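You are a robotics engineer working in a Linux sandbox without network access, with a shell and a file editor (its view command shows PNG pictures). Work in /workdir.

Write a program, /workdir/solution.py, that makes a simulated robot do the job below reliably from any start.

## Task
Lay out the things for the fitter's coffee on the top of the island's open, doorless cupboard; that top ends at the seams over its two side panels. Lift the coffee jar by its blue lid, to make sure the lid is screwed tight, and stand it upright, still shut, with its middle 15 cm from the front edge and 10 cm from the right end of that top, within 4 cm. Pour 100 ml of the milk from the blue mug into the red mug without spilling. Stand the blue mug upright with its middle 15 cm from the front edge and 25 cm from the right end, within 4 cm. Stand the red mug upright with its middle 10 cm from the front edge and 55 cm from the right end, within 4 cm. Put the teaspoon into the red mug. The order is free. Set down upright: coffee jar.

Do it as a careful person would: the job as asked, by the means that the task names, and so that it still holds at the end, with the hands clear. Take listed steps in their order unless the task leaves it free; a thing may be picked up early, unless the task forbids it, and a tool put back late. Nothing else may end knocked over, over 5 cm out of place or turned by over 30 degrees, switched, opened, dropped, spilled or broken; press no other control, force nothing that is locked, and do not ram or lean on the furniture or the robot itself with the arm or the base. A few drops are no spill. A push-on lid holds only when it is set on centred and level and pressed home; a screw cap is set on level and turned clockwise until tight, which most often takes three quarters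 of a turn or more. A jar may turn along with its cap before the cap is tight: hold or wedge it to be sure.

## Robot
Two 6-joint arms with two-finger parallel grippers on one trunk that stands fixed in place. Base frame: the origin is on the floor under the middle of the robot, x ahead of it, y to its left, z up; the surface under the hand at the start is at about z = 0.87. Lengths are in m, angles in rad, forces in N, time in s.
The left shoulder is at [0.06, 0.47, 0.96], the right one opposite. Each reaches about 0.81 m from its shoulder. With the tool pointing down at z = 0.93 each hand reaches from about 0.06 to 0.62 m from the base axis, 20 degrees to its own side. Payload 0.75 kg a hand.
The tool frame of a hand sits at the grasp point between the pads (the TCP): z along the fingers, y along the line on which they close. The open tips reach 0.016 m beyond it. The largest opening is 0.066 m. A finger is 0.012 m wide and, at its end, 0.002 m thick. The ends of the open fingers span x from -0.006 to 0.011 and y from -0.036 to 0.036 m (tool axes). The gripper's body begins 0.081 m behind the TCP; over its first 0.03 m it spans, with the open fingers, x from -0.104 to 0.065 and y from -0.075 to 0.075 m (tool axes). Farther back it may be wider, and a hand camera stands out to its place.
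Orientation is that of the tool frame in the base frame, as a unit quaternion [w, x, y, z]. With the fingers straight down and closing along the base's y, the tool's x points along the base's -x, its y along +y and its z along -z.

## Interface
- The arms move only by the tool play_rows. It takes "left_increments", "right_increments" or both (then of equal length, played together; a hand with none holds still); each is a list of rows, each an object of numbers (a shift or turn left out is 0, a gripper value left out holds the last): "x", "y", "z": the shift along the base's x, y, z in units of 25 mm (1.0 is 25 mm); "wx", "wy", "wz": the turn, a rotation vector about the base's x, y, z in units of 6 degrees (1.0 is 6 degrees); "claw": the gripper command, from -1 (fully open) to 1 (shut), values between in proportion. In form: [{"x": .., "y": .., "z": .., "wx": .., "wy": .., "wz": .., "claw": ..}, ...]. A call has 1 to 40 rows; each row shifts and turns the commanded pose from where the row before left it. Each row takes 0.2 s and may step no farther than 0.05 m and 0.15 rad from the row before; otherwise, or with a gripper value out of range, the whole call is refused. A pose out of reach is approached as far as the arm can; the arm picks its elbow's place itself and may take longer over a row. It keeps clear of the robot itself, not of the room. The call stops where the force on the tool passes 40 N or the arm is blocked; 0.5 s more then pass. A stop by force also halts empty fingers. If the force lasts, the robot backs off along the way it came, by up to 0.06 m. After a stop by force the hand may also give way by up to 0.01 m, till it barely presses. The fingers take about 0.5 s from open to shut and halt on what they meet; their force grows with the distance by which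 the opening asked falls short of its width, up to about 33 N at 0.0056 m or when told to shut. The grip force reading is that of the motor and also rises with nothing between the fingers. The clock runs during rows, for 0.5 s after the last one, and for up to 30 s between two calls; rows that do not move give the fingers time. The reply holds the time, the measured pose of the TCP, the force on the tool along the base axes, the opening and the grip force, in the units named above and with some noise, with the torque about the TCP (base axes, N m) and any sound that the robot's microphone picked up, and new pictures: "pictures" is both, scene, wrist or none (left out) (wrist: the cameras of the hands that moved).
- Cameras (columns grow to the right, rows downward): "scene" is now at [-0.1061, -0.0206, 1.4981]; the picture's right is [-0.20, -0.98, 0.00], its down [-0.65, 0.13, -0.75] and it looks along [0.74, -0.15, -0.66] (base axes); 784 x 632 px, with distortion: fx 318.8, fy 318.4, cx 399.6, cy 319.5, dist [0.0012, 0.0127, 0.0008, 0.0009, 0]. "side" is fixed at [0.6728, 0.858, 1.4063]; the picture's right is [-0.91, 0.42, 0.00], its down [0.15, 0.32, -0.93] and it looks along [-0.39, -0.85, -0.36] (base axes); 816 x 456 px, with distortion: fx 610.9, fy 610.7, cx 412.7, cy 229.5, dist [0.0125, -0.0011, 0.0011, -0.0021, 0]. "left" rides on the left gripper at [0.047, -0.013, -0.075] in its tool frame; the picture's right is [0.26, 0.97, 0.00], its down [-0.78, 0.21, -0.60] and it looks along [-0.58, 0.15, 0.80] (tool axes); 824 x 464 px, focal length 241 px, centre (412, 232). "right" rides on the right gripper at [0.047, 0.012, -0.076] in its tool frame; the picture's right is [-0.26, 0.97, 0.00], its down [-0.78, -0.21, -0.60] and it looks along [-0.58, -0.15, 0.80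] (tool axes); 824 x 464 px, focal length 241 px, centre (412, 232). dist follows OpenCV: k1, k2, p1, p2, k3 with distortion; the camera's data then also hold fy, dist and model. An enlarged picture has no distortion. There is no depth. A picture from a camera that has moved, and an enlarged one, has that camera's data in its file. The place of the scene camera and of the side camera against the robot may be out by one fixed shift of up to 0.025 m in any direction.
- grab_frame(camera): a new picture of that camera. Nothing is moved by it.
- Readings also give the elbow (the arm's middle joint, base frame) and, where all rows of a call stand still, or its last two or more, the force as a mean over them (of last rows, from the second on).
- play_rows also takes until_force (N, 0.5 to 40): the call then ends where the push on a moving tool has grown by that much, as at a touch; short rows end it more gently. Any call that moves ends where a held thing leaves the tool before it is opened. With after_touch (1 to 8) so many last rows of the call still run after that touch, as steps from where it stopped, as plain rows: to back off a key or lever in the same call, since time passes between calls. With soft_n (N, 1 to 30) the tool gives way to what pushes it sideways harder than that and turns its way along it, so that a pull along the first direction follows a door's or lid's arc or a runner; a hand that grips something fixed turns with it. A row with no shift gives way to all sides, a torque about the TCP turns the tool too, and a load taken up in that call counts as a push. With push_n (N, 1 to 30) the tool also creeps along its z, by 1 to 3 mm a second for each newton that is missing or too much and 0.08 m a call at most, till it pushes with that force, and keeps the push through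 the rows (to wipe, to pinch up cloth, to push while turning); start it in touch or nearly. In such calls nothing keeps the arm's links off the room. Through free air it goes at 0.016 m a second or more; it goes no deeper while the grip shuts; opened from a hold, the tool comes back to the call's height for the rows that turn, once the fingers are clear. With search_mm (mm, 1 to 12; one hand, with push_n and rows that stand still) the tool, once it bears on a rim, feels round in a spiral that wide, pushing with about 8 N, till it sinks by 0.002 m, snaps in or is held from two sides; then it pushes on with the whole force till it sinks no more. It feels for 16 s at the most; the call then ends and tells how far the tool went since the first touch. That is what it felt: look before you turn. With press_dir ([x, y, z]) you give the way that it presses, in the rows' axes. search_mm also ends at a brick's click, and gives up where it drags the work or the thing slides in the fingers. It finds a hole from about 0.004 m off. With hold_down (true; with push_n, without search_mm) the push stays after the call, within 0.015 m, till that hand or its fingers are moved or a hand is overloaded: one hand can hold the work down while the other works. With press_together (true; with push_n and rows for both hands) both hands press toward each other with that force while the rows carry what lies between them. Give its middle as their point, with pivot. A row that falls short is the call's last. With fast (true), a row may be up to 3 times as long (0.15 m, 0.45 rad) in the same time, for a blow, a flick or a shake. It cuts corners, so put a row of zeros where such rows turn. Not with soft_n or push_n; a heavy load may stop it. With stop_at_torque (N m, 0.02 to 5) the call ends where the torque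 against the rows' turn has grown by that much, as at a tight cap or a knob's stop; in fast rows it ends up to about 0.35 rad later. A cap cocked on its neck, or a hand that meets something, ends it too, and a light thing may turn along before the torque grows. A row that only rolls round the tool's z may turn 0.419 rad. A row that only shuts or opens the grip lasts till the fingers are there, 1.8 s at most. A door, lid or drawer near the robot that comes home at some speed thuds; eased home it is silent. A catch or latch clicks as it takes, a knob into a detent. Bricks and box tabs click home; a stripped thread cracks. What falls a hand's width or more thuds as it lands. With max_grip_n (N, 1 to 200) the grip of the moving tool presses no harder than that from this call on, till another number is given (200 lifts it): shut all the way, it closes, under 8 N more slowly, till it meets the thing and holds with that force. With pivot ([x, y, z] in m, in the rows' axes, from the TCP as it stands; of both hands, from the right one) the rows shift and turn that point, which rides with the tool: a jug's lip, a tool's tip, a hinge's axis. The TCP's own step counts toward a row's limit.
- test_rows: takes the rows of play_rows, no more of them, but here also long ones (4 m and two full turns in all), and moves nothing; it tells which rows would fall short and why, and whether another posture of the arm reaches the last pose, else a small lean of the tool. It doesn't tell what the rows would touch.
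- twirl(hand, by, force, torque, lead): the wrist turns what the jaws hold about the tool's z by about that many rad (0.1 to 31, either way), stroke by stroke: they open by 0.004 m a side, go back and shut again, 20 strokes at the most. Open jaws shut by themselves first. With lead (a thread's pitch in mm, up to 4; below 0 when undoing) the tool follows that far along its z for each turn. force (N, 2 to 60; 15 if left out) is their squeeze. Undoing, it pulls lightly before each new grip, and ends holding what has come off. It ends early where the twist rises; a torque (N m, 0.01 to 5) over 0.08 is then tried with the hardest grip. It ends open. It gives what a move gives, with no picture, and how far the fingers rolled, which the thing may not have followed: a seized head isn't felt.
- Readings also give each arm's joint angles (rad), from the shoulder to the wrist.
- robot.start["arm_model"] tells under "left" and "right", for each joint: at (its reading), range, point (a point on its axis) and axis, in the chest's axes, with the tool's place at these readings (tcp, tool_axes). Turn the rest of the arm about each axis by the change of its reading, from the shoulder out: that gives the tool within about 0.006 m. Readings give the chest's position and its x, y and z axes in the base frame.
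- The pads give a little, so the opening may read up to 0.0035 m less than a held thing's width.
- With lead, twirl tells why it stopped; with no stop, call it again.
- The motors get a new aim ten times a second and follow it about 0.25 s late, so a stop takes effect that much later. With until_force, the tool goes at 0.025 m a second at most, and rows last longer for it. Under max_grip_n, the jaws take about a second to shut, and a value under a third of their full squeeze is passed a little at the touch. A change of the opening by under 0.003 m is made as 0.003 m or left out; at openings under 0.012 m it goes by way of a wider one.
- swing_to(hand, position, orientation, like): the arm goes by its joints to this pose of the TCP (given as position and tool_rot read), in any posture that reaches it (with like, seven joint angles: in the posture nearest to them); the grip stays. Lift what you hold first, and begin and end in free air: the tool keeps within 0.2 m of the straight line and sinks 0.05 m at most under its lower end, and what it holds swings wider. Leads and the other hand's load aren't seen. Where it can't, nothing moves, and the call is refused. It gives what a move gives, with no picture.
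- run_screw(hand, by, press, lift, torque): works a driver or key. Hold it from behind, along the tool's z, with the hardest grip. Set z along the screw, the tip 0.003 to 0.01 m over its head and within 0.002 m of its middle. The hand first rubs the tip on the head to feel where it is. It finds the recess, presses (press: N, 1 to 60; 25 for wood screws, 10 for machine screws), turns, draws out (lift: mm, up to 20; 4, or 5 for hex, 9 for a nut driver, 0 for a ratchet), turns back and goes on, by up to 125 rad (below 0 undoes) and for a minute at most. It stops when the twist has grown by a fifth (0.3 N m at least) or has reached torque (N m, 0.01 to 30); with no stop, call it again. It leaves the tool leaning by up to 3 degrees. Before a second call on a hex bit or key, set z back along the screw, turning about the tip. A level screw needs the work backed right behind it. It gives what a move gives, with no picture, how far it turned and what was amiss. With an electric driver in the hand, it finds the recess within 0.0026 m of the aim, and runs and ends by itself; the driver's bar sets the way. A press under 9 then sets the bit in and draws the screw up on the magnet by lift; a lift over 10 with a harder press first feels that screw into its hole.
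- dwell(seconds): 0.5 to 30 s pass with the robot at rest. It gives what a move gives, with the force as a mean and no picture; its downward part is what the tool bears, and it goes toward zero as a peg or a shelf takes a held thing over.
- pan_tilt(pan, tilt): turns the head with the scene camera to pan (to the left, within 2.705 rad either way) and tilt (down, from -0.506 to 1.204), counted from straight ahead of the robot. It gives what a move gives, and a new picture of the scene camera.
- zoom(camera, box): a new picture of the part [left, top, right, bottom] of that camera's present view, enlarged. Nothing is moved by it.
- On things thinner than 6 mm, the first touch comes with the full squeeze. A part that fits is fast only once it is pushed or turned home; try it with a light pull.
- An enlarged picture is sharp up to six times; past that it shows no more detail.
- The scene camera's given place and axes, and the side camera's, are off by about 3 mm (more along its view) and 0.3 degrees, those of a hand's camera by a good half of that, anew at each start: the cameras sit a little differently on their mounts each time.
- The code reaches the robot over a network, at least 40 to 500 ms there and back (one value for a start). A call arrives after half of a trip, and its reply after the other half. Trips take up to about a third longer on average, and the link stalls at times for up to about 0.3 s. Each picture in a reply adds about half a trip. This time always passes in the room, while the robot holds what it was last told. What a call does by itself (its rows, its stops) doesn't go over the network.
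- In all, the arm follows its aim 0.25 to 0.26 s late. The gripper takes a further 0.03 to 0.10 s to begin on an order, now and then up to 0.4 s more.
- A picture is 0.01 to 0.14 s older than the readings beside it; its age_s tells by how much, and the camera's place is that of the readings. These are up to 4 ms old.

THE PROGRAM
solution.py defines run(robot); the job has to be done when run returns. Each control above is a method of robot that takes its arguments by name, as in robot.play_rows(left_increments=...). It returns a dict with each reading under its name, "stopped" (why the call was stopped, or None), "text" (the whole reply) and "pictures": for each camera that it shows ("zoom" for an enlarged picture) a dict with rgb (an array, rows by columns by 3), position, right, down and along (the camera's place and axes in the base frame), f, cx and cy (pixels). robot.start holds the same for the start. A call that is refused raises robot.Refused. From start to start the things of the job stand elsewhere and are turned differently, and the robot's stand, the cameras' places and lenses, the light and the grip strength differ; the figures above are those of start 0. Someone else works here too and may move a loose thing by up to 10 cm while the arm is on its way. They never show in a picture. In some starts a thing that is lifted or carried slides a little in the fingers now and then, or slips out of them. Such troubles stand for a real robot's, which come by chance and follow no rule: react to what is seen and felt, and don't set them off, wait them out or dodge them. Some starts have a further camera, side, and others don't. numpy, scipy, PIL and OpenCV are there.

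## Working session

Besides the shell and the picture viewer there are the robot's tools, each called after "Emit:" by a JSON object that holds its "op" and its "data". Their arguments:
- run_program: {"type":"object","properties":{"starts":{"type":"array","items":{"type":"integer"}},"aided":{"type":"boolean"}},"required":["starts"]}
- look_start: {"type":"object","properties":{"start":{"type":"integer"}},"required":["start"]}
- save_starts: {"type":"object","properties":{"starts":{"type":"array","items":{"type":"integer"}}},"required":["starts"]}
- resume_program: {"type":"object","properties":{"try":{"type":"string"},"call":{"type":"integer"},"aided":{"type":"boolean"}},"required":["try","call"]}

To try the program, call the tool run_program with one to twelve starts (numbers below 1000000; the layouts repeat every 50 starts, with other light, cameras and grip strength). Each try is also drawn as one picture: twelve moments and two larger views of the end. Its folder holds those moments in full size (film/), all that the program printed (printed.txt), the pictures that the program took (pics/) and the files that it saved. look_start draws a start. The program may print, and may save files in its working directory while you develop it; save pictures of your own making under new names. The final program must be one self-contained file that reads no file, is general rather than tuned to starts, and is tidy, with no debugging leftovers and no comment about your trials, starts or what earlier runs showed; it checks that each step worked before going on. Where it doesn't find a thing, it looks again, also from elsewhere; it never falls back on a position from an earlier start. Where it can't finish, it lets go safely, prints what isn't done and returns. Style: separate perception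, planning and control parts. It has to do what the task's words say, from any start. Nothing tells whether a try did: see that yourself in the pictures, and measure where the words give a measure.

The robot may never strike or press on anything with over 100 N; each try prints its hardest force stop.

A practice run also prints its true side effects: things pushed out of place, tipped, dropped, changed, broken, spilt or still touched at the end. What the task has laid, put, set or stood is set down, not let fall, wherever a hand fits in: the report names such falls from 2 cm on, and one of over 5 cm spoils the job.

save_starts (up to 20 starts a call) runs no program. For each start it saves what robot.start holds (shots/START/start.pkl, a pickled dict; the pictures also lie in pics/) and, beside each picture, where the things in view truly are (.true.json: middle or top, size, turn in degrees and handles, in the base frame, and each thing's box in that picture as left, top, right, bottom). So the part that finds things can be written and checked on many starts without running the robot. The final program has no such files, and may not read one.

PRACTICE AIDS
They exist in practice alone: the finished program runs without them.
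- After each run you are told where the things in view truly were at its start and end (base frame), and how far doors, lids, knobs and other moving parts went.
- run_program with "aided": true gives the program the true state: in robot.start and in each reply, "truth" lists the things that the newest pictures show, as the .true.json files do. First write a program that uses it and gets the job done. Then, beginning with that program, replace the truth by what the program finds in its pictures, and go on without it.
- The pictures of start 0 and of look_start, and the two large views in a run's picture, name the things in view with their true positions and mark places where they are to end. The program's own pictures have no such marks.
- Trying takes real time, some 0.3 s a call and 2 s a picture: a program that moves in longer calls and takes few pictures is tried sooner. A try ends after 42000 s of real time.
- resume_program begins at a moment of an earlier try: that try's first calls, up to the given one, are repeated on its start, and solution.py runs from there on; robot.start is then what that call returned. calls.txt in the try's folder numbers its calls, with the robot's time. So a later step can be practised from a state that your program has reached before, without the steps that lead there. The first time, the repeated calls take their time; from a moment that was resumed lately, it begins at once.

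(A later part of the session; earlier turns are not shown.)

```bash
cd /workdir; cat dev/src/c_plan.py
```

```text
# ======================================================================================
# Planning
# ======================================================================================

UPPER_ARM, FOREARM, HAND = np.array([0.06, 0, 0.3]), 0.3, 0.2
TOOL_AT_REST = np.array([[0, 0, 1], [0, 1, 0], [-1, 0, 0.0]])
DOWN = np.diag([-1.0, 1, -1])
FINGERTIP = np.array([0.0032, 0, 0.016])
# Joints: turn, shoulder, elbow, roll, pitch, twist. The least pitch keeps the wrist bent.
JOINT_LOW = np.array([-2.0, -1.7, 0.0, -2.6, 0.28, -2.98])
JOINT_HIGH = np.array([2.0, 1.2, 2.95, 2.6, 2.15, 2.98])
OPENING = {JAR: 0.066, BLUE: 0.033, RED: 0.033, SPOON: 0.033}
LIFT, WIDE_BERTH = 0.02, 0.04


@dataclass(frozen=True)
class Margins:
    stretch: float  # the farthest that the wrist may be from the shoulder
    gap: float      # the least room round the hand and what it holds
    joint: float


ROOMY, TIGHT = Margins(0.580, 0.014, 0.08), Margins(0.594, 0.006, 0.0)


class Limb:
    """An arm's kinematics, and how its readings differ from what the scene camera sees."""

    def __init__(self, side):
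        self.side = side
        self.shoulder = np.array([0.06, 0.47 if side == "left" else -0.47, 0.96])
        self.rest = pose(self.shoulder * (1, 1.08, 1) + (0.21, 0, 0.20), DOWN)
        self.offset, self.slant = np.zeros(3), np.eye(3)
        self.usual_offset, self.sighted = np.zeros(3), False  # with the hand empty; whether that was seen
        self.failures = []  # the names and grips with which it has had trouble

    def as_read(self, true):
        return pose(place(true) + self.offset, self.slant @ axes_of(true))

    def as_true(self, read):
        return pose(place(read) - self.offset, self.slant.T @ axes_of(read))

    def learn(self, read, true):
        self.offset, self.slant = place(read) - place(true), axes_of(read) @ axes_of(true).T

    def distance(self, points):
        return norm((points + self.offset - self.shoulder)[..., :2])

    def forward(self, q):
        """The elbow's place and the tool's pose, as read."""
        q = np.moveaxis(q, -1, 0)
        upper = about(Z, q[0]) @ about(Y, q[1])
        fore = upper @ about(Y, q[2] - np.pi / 2)
        hand = fore @ about(X, q[3]) @ about(Y, q[4]) @ about(X, q[5])
        elbow = self.shoulder + upper @ UPPER_ARM
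        return elbow, pose(elbow + FOREARM * fore[..., 0] + HAND * hand[..., 0], hand @ TOOL_AT_REST)

    def inverse(self, read):
        """The joint angles, and the wrist's distance from the shoulder."""
        wrist = place(read) - HAND * read[..., :3, 2] - self.shoulder
        upper, crank, stretch = norm(UPPER_ARM), np.arctan2(UPPER_ARM[0], UPPER_ARM[2]), norm(wrist)
        bend = np.arccos(np.clip((stretch ** 2 - upper ** 2 - FOREARM ** 2) / (2 * upper * FOREARM), -1, 1))
        turn = np.arctan2(wrist[..., 1], wrist[..., 0])
        shoulder = (np.arctan2(norm(wrist[..., :2]), wrist[..., 2]) - crank
                    - np.arctan2(FOREARM * np.sin(bend), upper + FOREARM * np.cos(bend)))
        fore = about(Z, turn) @ about(Y, shoulder + bend + crank - np.pi / 2)
        m = np.swapaxes(fore, -1, -2) @ axes_of(read) @ TOOL_AT_REST.T
        return np.stack([turn, shoulder, bend + crank, np.arctan2(m[..., 1, 0], -m[..., 2, 0]),
                         np.arccos(np.clip(m[..., 0, 0], -1, 1)),
                         np.arctan2(m[..., 0, 1], m[..., 0, 2])], -1), stretch

    def joints(self, tools):
        return self.inverse(self.as_read(tools))[0]

    def strain(self, tools, margins):
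        """0 for an easy pose, more near the arm's limits, infinite beyond them."""
        q, stretch = self.inverse(self.as_read(tools))
        room = np.minimum(q - JOINT_LOW, JOINT_HIGH - q).min(-1)
        cost = np.maximum(stretch - 0.555, 0) / 0.03 + np.maximum(0.25 - room, 0) / 0.25
        return np.where((stretch <= margins.stretch) & (room >= margins.joint), cost, np.inf)

    def leaned_into_reach(self, tool):
        outward = place(tool) - self.shoulder
        leaned = turned(tool, about(unit(np.cross(outward, Z)), deg(np.arange(0, 46, 2.0))), place(tool))
        return leaned[np.argmin(10 * np.minimum(self.strain(leaned, ROOMY), 9) + 2.0 * np.arange(len(leaned)))]

    def overlooking(self, point, back, height):
        """The tool above a point and short of it, with its camera turned toward it."""
        outward = unit((point - self.shoulder) * (1, 1, 0))
        axes = about(Z, np.arctan2(outward[1], outward[0])) @ DOWN
        return self.leaned_into_reach(pose(point + height * Z - back * outward, axes))

    def joint_path(self, start, end):
        first, last = self.joints(start), self.joints(end)
        count = int(max(abs(last - first).max() / 0.1, norm(place(end) - place(start)) / 0.02)) + 1
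        return self.as_true(self.forward(np.linspace(first, last, count + 1)[1:])[1])


# ---- Room ----------------------------------------------------------------------------
# Whatever moves is a set of balls (x, y, z, radius), whatever stands a set of posts.

def balls(points, radius):
    points = np.reshape(points, (-1, 3))
    return np.c_[points, np.full(len(points), radius)]


def finger_balls(opening):
    return np.array([[x, side * (opening / 2 + out), z, radius] for side in (-1, 1) for x, out, z, radius in (
        (0.003, 0.001, 0.010, 0.006), (0, 0.008, -0.015, 0.016), (0, 0.012, -0.04, 0.021), (0, 0.012, -0.065, 0.024))])


def thing_balls(name):
    if name == SPOON:
        return np.array([[x, 0, 0.007, radius] for x, radius, _ in KINDS[SPOON].posts])
    around = deg(np.arange(0, 360, 22.5))
    rings = [circle(0.036, h, around) for h in (0.004, 0.05, 0.091)] + [circle(0.018, 0.004, around[::2])]
    return np.vstack([balls(rings[:3], 0.004), balls(rings[3], 0.004)] + [balls(HANDLE, 0.007)] * (name in MUGS))


HAND_BALLS = np.vstack([balls(grid((-0.092, -0.045, 0.005, 0.053), (-0.063, -0.02, 0.02, 0.063), -0.093), 0.012),
                        balls(grid((-0.084, 0.045), (-0.03, 0.03), -0.135), 0.02),
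                        [[0.047, 0, -0.08, 0.026], [0, 0, -0.15, 0.055], [0, 0, -HAND, 0.055]]])


def placed_balls(poses, local):
    centres = carried(poses, local[:, :3])
    return np.concatenate([centres, np.broadcast_to(local[:, 3:], centres.shape[:-1] + (1,))], -1)


def gap_to_things(spheres, things):
    gap = np.full(spheres.shape[:-2], 1.0)
    for name, p in things.items():
        for x, radius, height in KINDS[name].posts:
            beside = norm(spheres[..., :2] - carried(p, x * X)[:2]) - radius
            above = spheres[..., 2] - TABLE - height
            outside = np.hypot(np.maximum(beside, 0), np.maximum(above, 0))
            gap = np.minimum(gap, (outside + np.minimum(np.maximum(beside, above), 0) - spheres[..., 3]).min(-1))
    return gap


def gap_to_clutter(spheres, world):
    """The fitter's tools lie behind the top and on the worktop to its left."""
    x, y, z = np.moveaxis(world.on_top(spheres[..., :3]), -1, 0)
    behind = np.maximum(TOP_DEPTH + 0.035 - x, z - 0.06)
    to_the_left = np.maximum(np.maximum(0.2 - x, TOP_WIDTH + 0.09 - y), z - 0.09)
    return (np.minimum(behind, to_the_left) - spheres[..., 3]).min(-1)


@dataclass
class Hand:
    """A hand that holds the named thing, is about to take it or has just let go of it, or is free."""
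    limb: Limb
    name: str = None
    grip: np.ndarray = None  # the tool's pose in the thing's frame
    holding: bool = False

    def thing_at(self, tools):
        return tools @ np.linalg.inv(self.grip)

    def parts(self, tools):
        """The balls of the arm and the hand's body, and those of the fingers and their load."""
        elbow = self.limb.forward(self.limb.joints(tools))[0] - self.limb.offset
        wrist = place(tools) - HAND * tools[..., :3, 2]
        forearm = np.stack([wrist + share * (elbow - wrist) for share in (0.2, 0.4, 0.6, 0.8)], -2)
        forearm = np.concatenate([forearm, np.full(forearm.shape[:-1] + (1,), 0.045)], -1)
        opening = 0.01 if self.holding and self.name != JAR else OPENING.get(self.name, 0.066)
        front = [placed_balls(tools, finger_balls(opening))]
        if self.holding:
            front.append(placed_balls(self.thing_at(tools), thing_balls(self.name)))
        return np.concatenate([placed_balls(tools, HAND_BALLS), forearm], -2), np.concatenate(front, -2)

    def gap(self, tools, world):
        body, front = self.parts(tools)
        others = world.without(self.name).things
        return np.min([gap_to_things(body, others if self.holding else world.things),
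                       gap_to_things(front, others), (body[..., 2] - body[..., 3] - TABLE).min(-1),
                       gap_to_clutter(body, world), gap_to_clutter(front, world)], 0)

    def room_along(self, path, world, margins):
        """The gaps along a path that is in reach and clear, else None; it may keep the gap that it starts with."""
        if not np.isfinite(self.limb.strain(path[1:], margins)).all():
            return None
        if abs(np.diff(self.limb.joints(path), axis=0)).max() > 0.6:
            return None
        gaps = self.gap(path, world)
        return gaps if gaps.min() >= min(margins.gap, gaps[0] - 0.001) else None

    def can_follow(self, path, world, margins):
        return self.room_along(path, world, margins) is not None

    def sweeps(self, path):
        return np.concatenate(self.parts(path), -2).reshape(-1, 4)


def travel_paths(limb, start, end):
    """Ways between two poses: straight by the joints, then over ever greater heights."""
    for rise, drop in sorted(itertools.product((0, 0.05, 0.1, 0.14), repeat=2), key=sum):
        high_start, high_end = (limb.leaned_into_reach(shifted(p, by * Z)) if by else p
                                for p, by in ((start, rise), (end, drop)))
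        yield np.concatenate([start[None], line(start, high_start), limb.joint_path(high_start, high_end),
                              line(high_end, end)])


def keeps_load_safe(hand, path):
    """Whether the held thing neither tips nor sinks on the way."""
    things = hand.thing_at(path)
    lowest, tilts = carried(things, thing_balls(hand.name)[:, :3])[..., 2].min(1), tilt_of(things)
    if hand.name != SPOON and tilts.max() > max(deg(30), tilts[[0, -1]].max() + deg(3)):
        return False
    return lowest.min() >= lowest[[0, -1]].min() - 0.005


def plan_travel(hand, start, end, world, margins):
    """The lowest way that gives things a wide berth between its ends, else the one that comes nearest to that."""
    best, least = None, np.inf
    for path in travel_paths(hand.limb, start, end):
        gaps = hand.room_along(path, world, margins) if not hand.holding or keeps_load_safe(hand, path) else None
        if gaps is not None:
            wanted = np.minimum(*(gaps[k] + 0.25 * norm(place(path) - place(path[k])) for k in (0, -1)))
            lack = (np.minimum(wanted, WIDE_BERTH) - gaps).max()
            if lack < least - 0.004:
                best, least = path, lack
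            if least < 0.005:
                break
    return best


# ---- Grips ---------------------------------------------------------------------------

def tool_with_tips_at(point, closing, lean):
    """The tool closing along that level direction, leaned about it from straight down."""
    along = about(closing, lean) @ -Z
    axes = np.c_[np.cross(closing, along), closing, along]
    return pose(point - axes @ FINGERTIP, axes)


@functools.lru_cache(None)
def grips_of(name, for_pouring):
    """Tool poses in the thing's frame, and what each costs."""
    grips = []
    if name == JAR:
        for azimuth, lean in itertools.product(range(0, 360, 15), (9, 20, 32)):
            tips = (LID_FOOT + 0.006) * Z + 0.003 * np.sin(deg(lean)) * about(Z, deg(azimuth)) @ X
            grips.append((tool_with_tips_at(tips, about(Z, deg(azimuth)) @ Y, -deg(lean)), (lean / 25) ** 2))
    elif name == SPOON:
        for lean in range(-45, 46, 15):
            grips.append((tool_with_tips_at(np.array([-0.05, 0, 0.001]), Y, deg(lean)), (lean / 30) ** 2))
    else:
        # The fingers pinch the wall, well away from the handle; so is the lip across from them.
        azimuths = range(60, 121, 15) if for_pouring else range(60, 181, 15)
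        leans = (0, -10, 10) if for_pouring else (0, -10, 10, -20, 20, -28, 28, -35, 35)
        for azimuth, sense, side, lean in itertools.product(azimuths, (1, -1), (1, -1), leans):
            outward = about(Z, deg(sense * azimuth)) @ X
            depth = 0.026 - 0.00022 * abs(lean)
            along = about(side * outward, deg(lean)) @ -Z
            tips = (MUG_RADIUS - MUG_WALL / 2 - 0.0004) * outward + MUG_HEIGHT * Z + depth * along * (0.7, 0.7, 1)
            grips.append((tool_with_tips_at(tips, side * outward, deg(lean)),
                          abs(lean) / 12 + 0.3 * (azimuth > 120) + 0.3 * (azimuth < 75)))
    return np.array([g for g, _ in grips]), np.array([c for _, c in grips])


def backed_off(name, tools, by=None):
    """Where the fingers are just clear of the thing."""
    if name == JAR:
        return shifted(tools, (by or 0.035) * Z)
    return shifted(tools, -(by or 0.04) * tools[..., :3, 2])


def hover_pose(hand, tool):
    """Where the hand's camera has a good view of the thing."""
    return hand.limb.leaned_into_reach(backed_off(hand.name, tool, 0.09 if hand.name == SPOON else 0.07))


def stop_cost(hand, tools, world, margins):
    """What it costs to take or leave a thing with the tool at these poses."""
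    stages = (tools, backed_off(hand.name, tools), shifted(tools, LIFT * Z))
    cost = np.max([hand.limb.strain(stage, margins) for stage in stages], 0)
    able = np.isfinite(cost)
    if able.any():
        gap = np.min([replace(hand, holding=False).gap(stage[able], world) for stage in stages[:2]], 0)
        cost[able] += np.where(gap < margins.gap, np.inf, np.maximum(0.035 - gap, 0) / 0.02)
    return cost


def picks(limb, name, world, for_pouring):
    """The ways to take a thing, cheapest first."""
    grips, costs = grips_of(name, for_pouring)
    costs = costs + stop_cost(Hand(limb, name), world.things[name] @ grips, world, ROOMY)
    for failed, grip in limb.failures:
        costs += 1.5 * (failed == name) * (norm(turn_between(grips, grip)) < deg(14 if name == SPOON else 35))
    if name == RED and STANDING in world.things:
        pinches = place(np.linalg.inv(world.things[STANDING]) @ world.things[RED] @ grips)
        costs[abs(np.arctan2(pinches[:, 1], pinches[:, 0])) < deg(75)] = np.inf
    return [(costs[i], Hand(limb, name, grips[i], True)) for i in np.argsort(costs) if np.isfinite(costs[i])]


def plan_approach(hand, world, margins):
    """From rest to the hovering pose, if the way on to the thing is clear too."""
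    tool = world.things[hand.name] @ hand.grip
    hover = hover_pose(hand, tool)
    if not replace(hand, holding=False).can_follow(line(hover, backed_off(hand.name, tool), 0.01), world, TIGHT):
        return None
    return plan_travel(Hand(hand.limb), hand.limb.as_true(hand.limb.rest), hover, world, margins)


# ---- Errands: what a hand is to do with the thing that it has taken ---------------------
# options(hand, start, world, margins) gives ways to end with their costs; path(...) the way to one.

@dataclass
class Put:
    """Set the thing down at one of these poses."""
    ends: np.ndarray
    costs: np.ndarray

    def suits(self, limb, world):
        return np.any(limb.distance(place(self.ends)) < 0.70)

    def options(self, hand, start, world, margins):
        near = hand.limb.distance(place(self.ends)) < 0.72
        ends, costs = self.ends[near], self.costs[near]
        costs = costs + hand.limb.strain(backed_off(hand.name, ends @ hand.grip), margins)
        costs += 0.25 * abs(hand.limb.joints(ends @ hand.grip)[:, 5] - hand.limb.joints(start)[5])
        best = np.argsort(costs)[:150]
        best = best[np.isfinite(costs[best])]
        if not len(best):
            return []
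        return zip(costs[best] + stop_cost(hand, ends[best] @ hand.grip, world.without(hand.name), margins), ends[best])

    @staticmethod
    def path(hand, start, end, world, margins):
        """Low over the top and round the other things, or down from a height."""
        thing, last = hand.thing_at(start), shifted(end, LIFT * Z)
        if place(thing)[2] > TABLE + 0.05:
            return plan_travel(hand, start, last @ hand.grip, world, margins)
        change = hand.limb.joints(last @ hand.grip) - hand.limb.joints(start)
        turn = change[0] - change[5] + wrap(heading(end) - heading(thing) - change[0] + change[5])
        vias = carried(world.top, grid(np.arange(0.02, 0.26, 0.045), np.arange(0.05, 0.64, 0.07), LIFT).reshape(-1, 3))
        detours = norm(vias - place(thing)) + norm(vias - place(last))
        routes = [(place(thing) + place(last)) / 2] + list(vias[np.argsort(detours)[:24]])
        for via, raised in itertools.product(routes, (0, 0.016)):
            corners = np.array([place(thing), via * (1, 1, 0) + place(last) * Z, place(last)]) + raised * Z
            reached = np.r_[0, np.cumsum(norm(np.diff(corners, axis=0)) + 1e-6)]
            share = np.linspace(0, 1, int(max(reached[-1] / 0.014, abs(turn) / 0.11)) + 3)
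            points = np.transpose([np.interp(share * reached[-1], reached, c) for c in corners.T])
            things = np.concatenate([pose(points, about(Z, heading(thing) + share * turn)), last[None]])
            path = np.concatenate([start[None], things @ hand.grip])
            if hand.can_follow(path, world, margins):
                return path
        return None

    @staticmethod
    def finish(hand, end, world):
        return (end @ hand.grip)[None]


def pour_poses(hand, red, direction, tilts):
    """Tool poses that tip the held mug that way, its lip just past the middle of the red one."""
    inset, toward = 0.046, about(Z, direction) @ X
    across = -unit(hand.grip[:3, 1] * np.sign(hand.grip[:3, 1] @ (place(hand.grip) * (1, 1, 0))) * (1, 1, 0))
    axes = about(np.cross(Z, toward), tilts) @ about(Z, direction - np.arctan2(across[1], across[0]))
    lips = (place(red) + (inset - MUG_RADIUS) * toward
            + np.multiply.outer(MUG_HEIGHT + 0.012 + inset / np.tan(tilts), Z))
    return pose(lips - axes @ (MUG_RADIUS * across + MUG_HEIGHT * Z), axes) @ hand.grip


@dataclass
class Pour:
    """Tip the held mug over the red one; an end is the direction of the tipping."""
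    ready_tilt: float

    @staticmethod
    def suits(limb, world):
        return limb.side == "left"

    def options(self, hand, start, world, margins):
        for direction in deg(np.arange(20, 111, 10.0)):
            tools = self.finish(hand, direction, world)
            if replace(hand, holding=True).can_follow(tools, world.without(RED), margins):
                cost = hand.limb.strain(tools, margins).max() + abs(direction - deg(70)) / deg(25)
                yield cost + 0.25 * abs(hand.limb.joints(tools[0])[5] - hand.limb.joints(start)[5]), direction

    def waiting_pose(self, hand, direction, world):
        return shifted(pour_poses(hand, world.things[RED], direction, self.ready_tilt), 0.015 * Z)

    def path(self, hand, start, direction, world, margins):
        return plan_travel(hand, start, self.waiting_pose(hand, direction, world), world, margins)

    def finish(self, hand, direction, world):
        return pour_poses(hand, world.things[RED], direction, np.linspace(self.ready_tilt, deg(82), 12))


DIP_HEIGHTS = (0.13, 0.004)


def dip_pose(red, azimuth, slope, height):
    """The spoon, bowl down, with its tip that high over the mug's floor and its handle toward that azimuth."""
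    axes = about(Z, azimuth + np.pi) @ about(Y, slope)
    aside = min(0.02, 0.05 / np.tan(slope)) * np.interp(height, (0, MUG_HEIGHT), (1, 0.3))
    tip = place(red) + (MUG_FLOOR + height) * Z - aside * about(Z, azimuth) @ X
    return pose(tip - axes @ (0.07, 0, 0.008), axes)


@dataclass
class Dip:
    """Stand the held spoon in the red mug; an end is an azimuth of its handle and its slope."""

    @staticmethod
    def suits(limb, world):
        return limb.distance(place(world.things[RED])) < 0.78

    def options(self, hand, start, world, margins):
        red = world.things[RED]
        ends = list(itertools.product(deg(np.arange(0, 360, 15.0)), deg([60, 67, 74, 81])))
        tools = np.array([[dip_pose(red, *end, h) @ hand.grip for h in DIP_HEIGHTS] for end in ends])
        costs = hand.limb.strain(tools, margins).max(1) + abs(np.array(ends)[:, 1] - deg(74)) / deg(15)
        costs += 0.25 * abs(hand.limb.joints(tools[:, 0]) - hand.limb.joints(start))[:, 3:].sum(1)
        gaps = replace(hand, holding=False).gap(tools[:, 1], world.without(SPOON))
        return zip(np.where(gaps > margins.gap - 0.004, costs + np.maximum(0.03 - gaps, 0) / 0.02, np.inf), ends)

    @staticmethod
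    def path(hand, start, end, world, margins):
        return plan_travel(hand, start, dip_pose(world.things[RED], *end, DIP_HEIGHTS[0]) @ hand.grip, world, margins)

    @staticmethod
    def finish(hand, end, world):
        return np.array([dip_pose(world.things[RED], *end, h) for h in np.linspace(*DIP_HEIGHTS, 18)]) @ hand.grip


@dataclass
class Plan:
    hand: Hand
    errand: object
    end: object
    carry: np.ndarray
    approach: np.ndarray = None


def plan_errand(starts, errand, world, margins):
    """The cheapest clear way to do the errand; starts are costs, hands and the tool's poses."""
    options = [(cost + more, hand, start, end) for cost, hand, start in starts
               for more, end in errand.options(hand, start, world, margins) if np.isfinite(more)]
    failures = {}
    for _, hand, start, end in sorted(options, key=lambda option: option[0]):
        if failures.get(id(hand), 0) >= (4 if len(starts) > 1 else 40) or sum(failures.values()) >= 40:
            continue
        path = errand.path(hand, start, end, world, margins)
        if path is not None:
            return Plan(hand, errand, end, path)
        failures[id(hand)] = failures.get(id(hand), 0) + 1
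    return None


def plan_take(limbs, name, errand, world):
    """Take a thing and do the errand with it."""
    starts = [(cost, hand, shifted(world.things[name], LIFT * Z) @ hand.grip)
              for limb in limbs if errand.suits(limb, world)
              for cost, hand in picks(limb, name, world, isinstance(errand, Pour))[:30]]
    for _ in range(4):
        plan = plan_errand(starts, errand, world, ROOMY)
        if plan is None:
            break
        plan.approach = plan_approach(plan.hand, world, ROOMY)
        if plan.approach is not None:
            return plan
        starts = [start for start in starts if start[1] is not plan.hand]
    return None


def room_needed(plan, world):
    """The balls that a plan sweeps."""
    hand = plan.hand
    grasp = world.things[hand.name] @ hand.grip
    carry = plan.carry[:1] if hand.name == SPOON else plan.carry  # the spoon can go over the rest
    swept = np.vstack([replace(hand, holding=False).sweeps(np.array([plan.approach[-1], grasp])),
                       hand.sweeps(carry), hand.sweeps(plan.errand.finish(hand, plan.end, world))])
    return swept[swept[:, 2] - swept[:, 3] < TABLE + LID_TOP]


# ---- Where to put things ---------------------------------------------------------------

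def put_among(name, ends, costs, world, keep_clear=None):
    """A Put with those ends at which the thing stands on the top, clear of the others."""
    spheres = placed_balls(ends, thing_balls(name))
    gap = np.minimum(gap_to_things(spheres, world.without(name).things), gap_to_clutter(spheres, world))
    for x, radius, height in KINDS[name].posts:
        feet = carried(ends, [x * X])[:, 0]
        if keep_clear is not None:
            low = keep_clear[keep_clear[:, 2] - keep_clear[:, 3] < TABLE + height + ROOMY.gap]
            low = np.unique(np.round(low[:, [0, 1, 3]] / 0.005), axis=0) * 0.005
            for size in np.unique(low[:, 2]):
                distance = spatial.cKDTree(low[low[:, 2] == size, :2]).query(feet[:, :2])[0]
                gap = np.minimum(gap, distance - size - radius - 0.006)
        if name == SPOON or x == 0:
            edge = np.minimum(world.on_top(feet), (TOP_DEPTH, TOP_WIDTH, 1) - world.on_top(feet))[:, :2].min(1)
            gap = np.minimum(gap, edge - radius + 0.004)
    free = gap > ROOMY.gap + 0.002
    return Put(ends[free], (costs + np.maximum(0.035 - gap, 0) / 0.02)[free])


def put_at_goal(name, world):
    around = deg(np.arange(0, 360, 45.0))
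    offsets = np.vstack([np.zeros(3), circle(0.006, 0, around), circle(0.012, 0, around)])
    yaws = deg(np.arange(0, 360, 15.0))
    ends = pose((world.goal(name) + offsets)[:, None], about(Z, yaws)) @ pose(-middle_of(name))
    # The red mug's handle is least in the way when it points left and a little to the front.
    costs = norm(offsets)[:, None] / 0.005 + (name == RED) * 0.5 * (1 - np.cos(yaws - deg(120)))
    return put_among(name, ends.reshape(-1, 4, 4), costs.ravel(), world)


def put_anywhere(name, world, near, taker, within=np.inf, keep_clear=None):
    """Any free spot: one close by, clear of the goals and in easy reach of the limb that takes it next."""
    spots = carried(world.top, grid(np.arange(0.055, 0.23, 0.017), np.arange(0.05, 0.61, 0.02)).reshape(-1, 3))
    spots = spots[taker.distance(spots) < within]
    costs = norm((spots - near)[:, :2]) / 0.15 + np.maximum(taker.distance(spots) - 0.51, 0) / 0.025
    for other in GOALS:
        costs += 1.5 * (other != name) * (norm(spots - world.goal(other)) < 0.10)
    ends = pose(spots[:, None], about(Z, deg(np.arange(0, 360, 20.0))))
    # The spoon is easiest to take and to hang with its bowl away from the shoulder.
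    outward = (ends[..., :2, 0] * unit((spots - taker.shoulder)[:, None, :2])).sum(-1)
    costs = costs[:, None] + (name == SPOON) * 2 * (1 - outward)
    return put_among(name, ends.reshape(-1, 4, 4), costs.ravel(), world, keep_clear)


def plan_step(limbs, name, errand_in, world, fixed=()):
    """The errand if it can be done now, else the first of a few moves after which it can."""
    def direct(w):
        return plan_take(limbs, name, errand_in(w), w)

    def hand_over(w, taker):
        return plan_take(limbs, name, put_anywhere(name, w, place(w.things[name]), taker, within=0.62), w)

    def helpful_moves(w):
        others = sorted(w.without(name, STANDING, *fixed).things, key=lambda n: n in GOALS and w.miss(n) < 0.03)
        takers = sorted(limbs, key=lambda limb: limb.distance(w.goal(name if name in GOALS and not fixed else RED)))
        moves = [direct] + [lambda v, taker=taker: hand_over(v, taker) for taker in takers[:1 + (name == SPOON)]]
        for count in range(len(others) + 1):
            for move, blockers in itertools.product(moves, itertools.combinations(others, count)):
                wanted = (blockers or move is not direct) and move(w.without(*blockers))
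                if wanted:
                    yield plan_making_room(limbs, blockers, room_needed(wanted, w), w) if blockers else wanted

    plan, tried, queue = direct(world), 0, [(None, world)]
    while plan is None and queue and tried < 30:
        first, before = queue.pop(0)
        for move in itertools.islice(filter(None, helpful_moves(before)), 3):
            after = World(before.top, {**before.without(move.hand.name).things, move.hand.name: move.end})
            if direct(after):
                return first or move
            queue.append((first or move, after))
            tried += 1
    return plan


def plan_making_room(limbs, blockers, room, world):
    for name in blockers:
        if gap_to_things(room, {name: world.things[name]}) < ROOMY.gap + 0.002:
            at = place(world.things[name])
            nearest = min(limbs, key=lambda limb: limb.distance(at))
            plan = plan_take(limbs, name, put_anywhere(name, world, at, nearest, keep_clear=room), world)
            if plan:
                return plan
    return None
```

```bash
cd /workdir; cat dev/src/z_debug.py; cat runs/019_start7/log.txt | cut -c1-220
```

```text
# ================= DEBUG (dev builds only) =================
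import time as _time, pickle as _pickle, os as _os
np.set_printoptions(precision=1, suppress=True, linewidth=200)
_LOG = open('log.txt', 'w'); _S = dict(truth={}, clock=0, n=0, pic=0, rec=[], looks=[]); _CFG = dict(replay=None, record=False)
def log(*a):
    print(f"[{_S['n']} t{_S['clock']:.0f}]", *a, file=_LOG, flush=True)
def _truth(name):
    return _S['truth'].get(name)
class _Proxy:
    def __init__(s, r):
        s._r = r; s.start = r.start; s.Refused = r.Refused; s._old = []
        if _CFG['replay']:
            path, n = _CFG['replay']; old = _pickle.load(open(path + '/replies.pkl', 'rb')); s.start = old[0]; s._old = old[1:n + 1]
        s._see(s.start)
    def _see(s, rep):
        _S['rec'].append(rep); _S['clock'] = rep.get('clock', _S['clock']); _S['last_reply'] = rep
        if rep.get('stopped'): log('STOPPED', str(rep['stopped'])[:80], [np.round(rep[k + '_position'], 3).tolist() for k in ('left', 'right')])
        t = rep.get('text', ''); W = ('thud', 'heard', 'sound', 'click', 'crack', 'short')
        if any(w in t for w in W): log('SOUND', [l[:200] for l in t.split('\n') if any(w in l for w in W)])
        if rep.get('truth'):
            T = rep['truth'] if isinstance(rep['truth'], list) else rep['truth']['things']; _S['mugs'] = [t for t in T if t['name'] == 'mug']
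            for t in T: _S['truth'][t['name']] = t
    def __getattr__(s, k):
        f = getattr(s._r, k)
        def call(**kw):
            rep = s._old.pop(0) if s._old else f(**kw); _S['n'] += 1; s._see(rep); return rep
        return call
def _wrap(cls, name, after=None, before=None):
    f = getattr(cls, name)
    def g(self, *a, **k):
        b = before(self, *a, **k) if before else None
        r = f(self, *a, **k)
        if after: after(self, r, b, *a, **k)
        return r
    setattr(cls, name, g)
def _keep(tag, view, **more):
    if len(_S['looks']) < 30 and not (tag == 'level' and len(_S['looks']) > 14): _S['looks'].append(dict(tag=tag, n=_S['n'], rgb=view.rgb.astype(np.uint8), camera=view.camera, focal=view.focal, centre=view.centre, hidden=np.packbits(view.hidden > 0), **more))
def _mm(v): return np.round(np.asarray(v) * 1e3, 1)
def _w(job): return ' '.join(f"{n.split()[0]}{np.round(job.world.on_top(place(p))[:2]*1e3).astype(int)}{np.degrees(heading(p)):.0f}" for n, p in job.world.things.items())
def _tr(name):
    if name in MUGS: return [(t['centre'], t['yaw'], t['tilt']) for t in _S.get('mugs', [])]
    t = _truth(name); return t and (t['centre'], t['yaw'], t['tilt'])
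_fit0 = fit_round; _fs0 = find_spoon; _bf0 = best_fit; _sv0 = standing_spoon_votes
def fit_round(view, kind, *a, **k):
    r = _fit0(view, kind, *a, **k); _S['fit'] = r[1]; _S['last'] = (view, kind, r[0]); return r
def best_fit(view, *a, **k):
    r = _bf0(view, *a, **k); _S['fit'] = r[1]; _S['last'] = (view, None, r[0]); return r
def find_spoon(view, *a, **k):
    r = _fs0(view, *a, **k); _S['fit'] = r[1]; _S['last'] = (view, None, r[0]); return r
def _lv(f):
    def g(view, p):
        r = f(view, p); log(f' level {r[0]*1e3:.1f} plain {r[1]:.2f} ml {mug_holds(r[0]):.0f}'); _keep('level', view, p=p); return r
    return g
milk_level_from_afar = _lv(milk_level_from_afar); milk_level_from_above = _lv(milk_level_from_above)
def standing_spoon_votes(view, p):
    r = _sv0(view, p); log(f' standing {5*np.argmax(r)} {r.max():.2f}'); _keep('standing', view, p=p, truth=_truth(SPOON)); return r
def _slant(arm): return np.degrees(Rotation.from_matrix(arm.limb.slant).as_rotvec())
_wrap(Job, 'survey', lambda j, r, b: log('survey', _w(j)))
_wrap(Job, 'gauge', lambda j, r, b: log('GAUGE all', j.all_milk, 'blue', j.in_blue, 'red', j.in_red))
_wrap(Job, 'glance', lambda j, r, b: r and log('MOVED', _w(j)))
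_wrap(Job, 'find_the_top', lambda j, r, b: log('top', _mm(place(j.world.top)), np.degrees(heading(j.world.top)), 'dz', _mm(j.head.too_high)))
_wrap(Job, 'carry_out', before=lambda j, p: log('PLAN', p.hand.limb.side, p.hand.name, type(p.errand).__name__, 'lean', round(np.degrees(np.arccos(-p.hand.grip[2, 2]))), 'az', round(np.degrees(np.arctan2(p.hand.grip[1, 3], p.hand.grip[0, 3]))), 'end', _mm(j.world.on_top(place(p.end))[:2]) if isinstance(p.errand, Put) else np.degrees(p.end)))
def _sight(j, r, b, arm, n, w):
    log(f" sight {n.split()[0]} {_S['fit']:.2f} off", _mm(arm.limb.offset), 'slant', _slant(arm), f"head {np.degrees(heading(j.world.things[n])):.0f}")
    if n == JAR: log('   lid in tool', _mm(carried(np.linalg.inv(r[0].camera @ np.linalg.inv(arm.mount)) @ r[1], 0.153 * Z)))
    if n == SPOON: _keep('spoon', r[0], p=r[1], things=dict(j.world.things), top=j.world.top)
    if arm.hand.holding: _keep('dip', r[0], p=r[1], load=arm.hand.thing_at(r[0].camera @ np.linalg.inv(arm.mount))); log('  spoon believed', _mm(carried(arm.load, 0.007 * Z)), f'{np.degrees(tilt_of(arm.load)):.0f}', 'red', _mm(place(j.world.things[RED])), _tr(SPOON), _tr(RED))
_wrap(Job, 'sight', _sight)
def _hold(j, r, b, arm):
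    a, c = np.linalg.inv(b), np.linalg.inv(arm.hand.grip); h = head_of(arm.hand.name)
    log(f" hold {_S['fit']:.2f} w {arm.width*1e3:.1f} moved", _mm(carried(c, h) - carried(a, h)), np.degrees(turn_between(a, c)))
_wrap(Job, 'check_hold', _hold, lambda j, arm: arm.hand.grip)
_wrap(Job, 'locate_load', lambda j, r, b, arm, *a: log(f" locate {r} {_S['fit']:.2f} off", _mm(arm.limb.offset), 'slant', _slant(arm), f'tilt {np.degrees(tilt_of(arm.load)):.1f}'))
_wrap(Arm, 'touch_down', lambda a, r, b, e: log(f" touch exp {e*1e3:.1f} went {(b[0]-place(a.read)[2])*1e3:.1f} calls {_S['n']-b[1]}"), lambda a, e: (place(a.read)[2], _S['n']))
def _pour_before(j, arm, *a): _S['pouring'] = j
def _follow(arm, r, b, path, *a):
    j = _S.get('pouring')
    if j and arm.hand.holding and len(path) > 7 and np.allclose(path[-1], path[-5]) and tilt_of(arm.load) > deg(50):
        e = arm.load; v = j.head.look(np.vstack([around(BLUE, e, 0.02), around(RED, j.world.things[RED], 0.02)])); p, q = _fit0(v, KINDS[BLUE], e, 0.06, 0.01)
        log(f" FULL want {np.degrees(tilt_of(arm.hand.thing_at(path[-1]))):.1f} read {np.degrees(tilt_of(e)):.1f} seen {np.degrees(tilt_of(p)):.1f} q {q:.2f} d", _mm(place(p) - place(e)), [t[2] for t in _tr(BLUE)]); _S['pouring'] = None
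_wrap(Job, 'pour', before=_pour_before); _wrap(Arm, 'follow', _follow)
_wrap(Arm, 'set_fingers', lambda a, r, b, o: o == 0 and log(f" shut w {a.width*1e3:.1f} shift", _mm(place(a.read) - b)), lambda a, o: place(a.read).copy())
def _rec(j):
    if j.world and 'last' in _S: _keep('trouble', _S['last'][0], p=_S['last'][2]); log('RECOVER', [(a.hand.name, a.hand.holding, a.width) for a in j.arms.values()], f"fit {_S.get('fit',0):.2f}")
_wrap(Job, 'make_safe', before=_rec)
_move0 = Arm.move
def _move(arm, target, *a, **k):
    _S['misses'] = []; _S['target'] = target
    try: _move0(arm, target, *a, **k)
    finally:
        m = _S.pop('misses')
        if max([norm(v) for v in m] + [0]) > 6 or len(m) > 3: log('  move', arm.side, *m)
Arm.move = _move
_wrap(Arm, 'follow', lambda arm, r, b, *a: 'misses' in _S and _S['misses'].append(_mm(place(arm.tool) - place(_S['target']))))
_ov0 = Job.overview
def _ov(j):
    v = _ov0(j); _S['overview'] = v; return v
Job.overview = _ov
_wrap(Job, 'glance', lambda j, r, b: r and _keep('glance', _S['overview'], things=dict(j.world.things), top=j.world.top))
_print0 = print
def print(*a, **k):
    _print0(*a, **k)
    if 'file' not in k: log('PRINT', *a)
_run0 = run
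def run(robot):
    try: _run0(_Proxy(robot))
    finally:
        _pickle.dump(_S['looks'], open('looks.pkl', 'wb'))
        if _CFG['record']: _pickle.dump(_S['rec'], open('replies.pkl', 'wb'))
[4 t11] top [ 299.7 -417.4  870. ] 0.5 dz 9.5
[5 t11] survey coffee[229 265]0 blue[204 546]105 red[214 398]130 teaspoon[ 66 267]90
[5 t11] PLAN right coffee jar Put lean 20 az -150 end [150. 100.]
[8 t19]  sight coffee 1.00 off [ 9.9 16.8  1. ] slant [-0.4 -0.1 -0. ] head 0
[8 t19]    lid in tool [23.2  8.5 75.5]
[11 t24]  sight coffee 1.00 off [10.  17.5  1. ] slant [ 0.1  0.2 -0. ] head 0
[11 t24]    lid in tool [-8.6 -1.  50. ]
[13 t26]  sight coffee 0.97 off [10.1 17.5  1.2] slant [ 0.2  0.2 -0. ] head 0
[13 t26]    lid in tool [-23.3  -0.2  15.3]
[15 t27]  sight coffee 0.98 off [10.  16.9  1.1] slant [ 0.1  0.3 -0. ] head 0
[15 t27]    lid in tool [-14.5  -0.1  12.9]
[17 t29]  sight coffee 0.96 off [10.5 16.8  1.1] slant [ 0.1  0.4 -0. ] head 0
[17 t29]    lid in tool [-5.4  0.4 11.8]
[19 t30]  sight coffee 1.00 off [10.5 16.4  0.8] slant [-0.1  0.3  0. ] head 0
[19 t30]    lid in tool [ 1.9 -0.4  8.8]
[20 t32]  shut w 63.3 shift [1.3 0.3 1. ]
[22 t33]  hold 0.99 w 63.3 moved [0.5 0.  0.2] [ 0.3  0.4 -0.1]
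[23 t35] STOPPED stopped in row 3 (right hand): the force on the tool passed its limit at 40 N (t [[0.269, 0.507, 1.157], [0.536, -0.139, 1.038]]
[23 t35] PRINT While lifting the jar and standing it in its place: the right arm stopped: stopped in row 3 (right hand): the force on the tool passed its limit at 40 N (the readings are from after the stop); the commande
[23 t35] RECOVER [(None, False, 0.066), ('coffee jar', True, 0.0633)] fit 0.99
[26 t39]  locate True 0.72 off [10.1 16.8  0.6] slant [ 0.5  0.3 -0. ] tilt 1.2
[30 t44]  touch exp 6.1 went 5.5 calls 3
[35 t53] survey blue[204 546]105 red[214 398]130 teaspoon[ 66 267]90 coffee[204 154]0
[35 t53] PLAN right coffee jar Put lean 20 az 165 end [150. 100.]
[38 t59]  sight coffee 0.99 off [ 9.  17.7 -0.4] slant [-0.3  0.4 -0. ] head 0
[38 t59]    lid in tool [26.7 -2.  74.8]
[40 t63]  sight coffee 1.00 off [ 9.8 18.   0.2] slant [ 0.2  0.5 -0. ] head 0
[40 t63]    lid in tool [-10.4   0.8  48.2]
[43 t66]  sight coffee 1.00 off [ 9.5 17.7 -0.3] slant [ 0.1  0.5 -0. ] head 0
[43 t66]    lid in tool [-19.7  -0.2  15.9]
[47 t70]   move right [-1.  -0.4 -2.1] [ 1.3  1.  -0.2] [ 0.3  1.5 -1.4] [-0.2  0.5  0.8]
[48 t70]  sight coffee 0.97 off [ 9.8 17.6 -0. ] slant [-0.   0.1 -0. ] head 0
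[48 t70]    lid in tool [-12.8  -0.5  14.9]
[50 t71]  sight coffee 1.00 off [ 9.5 17.5 -0.3] slant [ 0.   0.4 -0. ] head 0
[50 t71]    lid in tool [-5.  -0.6 13.3]
[52 t73]  sight coffee 1.00 off [11.3 16.4  0.3] slant [ 0.1  0.8 -0. ] head 0
[52 t73]    lid in tool [ 0.5 -1.  10.5]
[53 t74]  shut w 63.0 shift [ 0.9  0.3 -0.1]
[55 t76]  hold 1.00 w 63.0 moved [-1.3  0.1  1.3] [ 0.8  0.3 -0.3]
[57 t79]  hold 1.00 w 63.0 moved [-0. -0.  0.] [-0.1  0.3  0. ]
[60 t82]  hold 1.00 w 63.0 moved [ 0.   0.  -0.1] [ 0.1 -0.1 -0. ]
[62 t85]  locate True 0.84 off [10.1 17.2 -0.2] slant [ 0.4  0.5 -0. ] tilt 0.9
[66 t89]  touch exp 7.4 went 6.7 calls 3
[71 t97] survey blue[204 546]105 red[214 398]130 teaspoon[ 66 268]90 coffee[148 100]0
[71 t97] PLAN left red mug Put lean 35 az 91 end [102.4 540.8]
[74 t106]  sight red 0.78 off [ 8.1 14.4  4.5] slant [-1.3 -0.5  0. ] head 130
[78 t111]   move left [ 1.1 -2.5 -3.9] [ 0.5 -2.  -5.9] [ 0.5  0.9 -2.7] [-0.9  0.5  1. ]
[79 t111]  sight red 0.75 off [ 8.4 14.7  4.4] slant [-1.3 -0.5  0. ] head 130
[82 t116]  shut w 5.3 shift [0.9 0.1 0.3]
[83 t118]   move left [ 1.  -2.2  6.3]
[84 t118]  hold 0.62 w 5.3 moved [ 0.  -0.7  2.6] [ 1.7 -0.9 -1.2]
[85 t119] STOPPED stopped in row 4 (left hand): the force on the tool passed its limit at 40 N (th [[0.48, -0.026, 0.974], [0.266, -0.506, 1.161]]
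[85 t119] PRINT While standing the red mug in its place: the left arm stopped: stopped in row 4 (left hand): the force on the tool passed its limit at 40 N (the readings are from after the stop); the commanded pose is no
[85 t119] RECOVER [('red mug', True, 0.0053), (None, False, 0.066)] fit 0.62
[88 t124]  locate True 0.56 off [10.4 15.   3.5] slant [ 0.1  0.4 -0. ] tilt 0.5
[91 t128]  touch exp 11.5 went 10.5 calls 2
[96 t138] survey blue[205 546]105 teaspoon[ 66 268]90 coffee[148 100]0 red[ 92 484]115
[96 t138] PLAN left red mug Put lean 0 az 80 end [102.4 540.8]
[99 t146]  sight red 0.77 off [ 8.9 12.2  2.1] slant [-1.8  0.3 -0. ] head 115
[101 t149]  sight red 0.76 off [ 9.3 12.   2.2] slant [-1.9  0.4 -0. ] head 115
[104 t153]  shut w 5.1 shift [ 0.7 -0.2  1.1]
[106 t155]  hold 0.62 w 4.8 moved [-0.2 -0.4  0.4] [ 1.4  0.2 -0. ]
[108 t157]  hold 0.65 w 4.8 moved [-0.   0.1 -0.1] [ 0.2 -0.1 -0. ]
[110 t157]  locate True 0.54 off [12.3 12.2 -0. ] slant [-1.9  0.7 -0. ] tilt 0.3
[113 t162]  touch exp 8.8 went 6.9 calls 2
[118 t172] survey blue[205 546]105 teaspoon[ 66 268]90 coffee[148 100]0 red[106 541]105
[121 t179]  sight blue 0.82 off [10.1 10.7  3.4] slant [-1.6  0.1 -0. ] head 105
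[122 t184]  level 42.5 plain 0.71 ml 136
[122 t184]  level 42.0 plain 0.97 ml 134
[122 t184] GAUGE all 134.87049255883832 blue 134.87049255883832 red 0.0
[123 t184] survey blue[205 546]105 teaspoon[ 66 268]90 coffee[148 100]0 red[106 541]105
[123 t184] PLAN left blue mug Pour lean 10 az -55 end 80.0
[126 t193]  sight blue 0.97 off [10.5 16.1  1.6] slant [-3.2 -0.3  0. ] head 105
[128 t196]  sight blue 0.98 off [10.5 14.2  3.4] slant [-1.8 -0.7  0. ] head 105
[132 t201]  shut w 3.9 shift [0.6 0.4 3.2]
[133 t203]   move left [ 2.8 -0.7  5.4]
[134 t203]  hold 0.83 w 3.9 moved [-0.1 -1.1  2.3] [ 0.2 -0.6  0. ]
[136 t211]  hold 0.85 w 3.9 moved [ 0.  -0.  -0.2] [-0.1  0.1 -0. ]
[138 t211]  locate True 0.70 off [14.6 14.6  2.8] slant [-2.1 -0.5 -0.1] tilt 42.4
[141 t214]  locate True 0.68 off [15.3 14.1  2.7] slant [-2.2 -0.6  0.1] tilt 42.6
[143 t220]  FULL want 78.9 read 79.3 seen 79.3 q 0.74 d [-7.2 -2.7  2.6] [79, 0]
[146 t231]  hold 0.82 w 3.7 moved [-0.1  0.   0.1] [0.1 0.2 0. ]
[148 t231]  locate True 0.78 off [ 9.4 13.6  0.9] slant [-1.4 -0.4  0.1] tilt 0.7
[151 t236]  touch exp 7.7 went 5.7 calls 2
[156 t246] survey teaspoon[ 66 268]90 coffee[148 100]0 red[105 541]105 blue[152 431]145
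[159 t254]  sight blue 0.89 off [ 8.6 11.7  3.3] slant [-1.6  0.2  0.1] head 145
[160 t260]  level 34.7 plain 0.01 ml 106
[160 t260]  level 15.0 plain 1.29 ml 33
[163 t265]  sight red 0.85 off [ 9.  11.2  1.9] slant [-1.7  0.2  0.1] head 100
[164 t270]  level 34.2 plain 0.73 ml 105
[164 t270]  level 33.0 plain 0.98 ml 100
[164 t270] GAUGE all 134.87049255883832 blue 32.933478221878374 red 101.93701433695995
[165 t270] survey teaspoon[ 66 268]90 coffee[148 100]0 red[105 541]105 blue[152 431]145
[165 t270] PLAN right teaspoon Dip lean 0 az 180 end [45. 81.]
[168 t276]  sight teaspoon 0.77 off [11.1 20.1  0.3] slant [ 0.4  0.5 -0. ] head 93
[172 t281] PRINT While putting the spoon into the red mug: the teaspoon is not where it was seen.
[172 t281] RECOVER [(None, False, 0.0658), ('teaspoon', False, 0.0329)] fit 0.00
[177 t291] survey teaspoon[137 295]94 coffee[148 100]0 red[105 541]105 blue[152 431]145
[177 t291] PLAN right teaspoon Dip lean 0 az 180 end [45. 81.]
[180 t300]  sight teaspoon 0.71 off [18.7 18.8  0.3] slant [ 0.4  0.5 -0. ] head 96
[183 t305]   move right [-1.9 -2.7 -6.5] [-0.   0.1 -4.7] [1.2 0.6 1. ]
[184 t305]  sight teaspoon 0.70 off [19.2 15.8  0.3] slant [ 0.4  0.5 -0. ] head 95
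[190 t312]  touch exp 10.5 went 12.0 calls 3
[191 t313]  shut w 7.8 shift [ 1.8  0.2 -0.1]
[192 t315]  hold 0.70 w 7.8 moved [0. 0. 0.] [0. 0. 0.]
[193 t323]  hold 0.70 w 7.8 moved [0. 0. 0.] [0. 0. 0.]
[195 t323]  sight red 0.50 off [16.9 11.7 -5.3] slant [ 0.7  0.9 -0. ] head 105
[195 t323]   spoon believed [ 414.1  139.5 1074.8] 74 red [399.7 124.  870. ] ([0.429, 0.152, 1.071], -134.0, 74) [([0.445, 0.041, 0.917], 144.0, 0), ([0.409, 0.157, 0.917], 102.0, 0)]
[197 t326]   move right [-0.3  1.8 -5.9] [ 0.1 -0.6 -1.8]
[198 t326]  sight red 0.58 off [14.3 11.  -0.1] slant [ 1.  -0.2 -0. ] head 105
[198 t326]   spoon believed [ 412.7  134.9 1066. ] 73 red [399.7 124.  870. ] ([0.426, 0.147, 1.068], -136.0, 74) [([0.445, 0.041, 0.917], 144.0, 0), ([0.409, 0.157, 0.917], 102.0, 0)]
[200 t331]  hold 0.58 w 7.8 moved [0. 0. 0.] [0. 0. 0.]
[207 t349]  sight red 0.83 off [ 8.8 10.4  2.1] slant [-1.7  0.2  0.1] head 100
[208 t354]  standing 35 1.00
[208 t354]  standing 35 1.00
[209 t354] survey coffee[147 100]0 red[105 541]105 blue[152 431]145 teaspoon[105 541]45
[209 t354] PLAN right blue mug Put lean 35 az 143 end [149.9 240.5]
[212 t361]  sight blue 0.97 off [10.5 16.2  1.8] slant [ 0.3  0.  -0. ] head 145
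[216 t365]  sight blue 0.96 off [10.2 15.6  0.8] slant [ 0.2 -0.1 -0. ] head 145
[218 t368]  shut w 6.2 shift [-0.4  1.   0.7]
[220 t370]  hold 0.76 w 6.2 moved [-1.7  1.2  1.4] [-1.2  2.  -0.8]
[222 t374]  hold 0.74 w 6.2 moved [-0.1 -0.1  0.2] [-0.   0.5 -0. ]
[224 t374]  locate False 0.28 off [10.2 15.6  0.8] slant [ 0.2 -0.1 -0. ] tilt 0.7
[229 t380]  touch exp 5.5 went 8.5 calls 4
[234 t392] survey coffee[148 100]0 red[105 541]105 teaspoon[105 541]45 blue[152 237]95
[234 t392] PRINT The coffee things are laid out.
```

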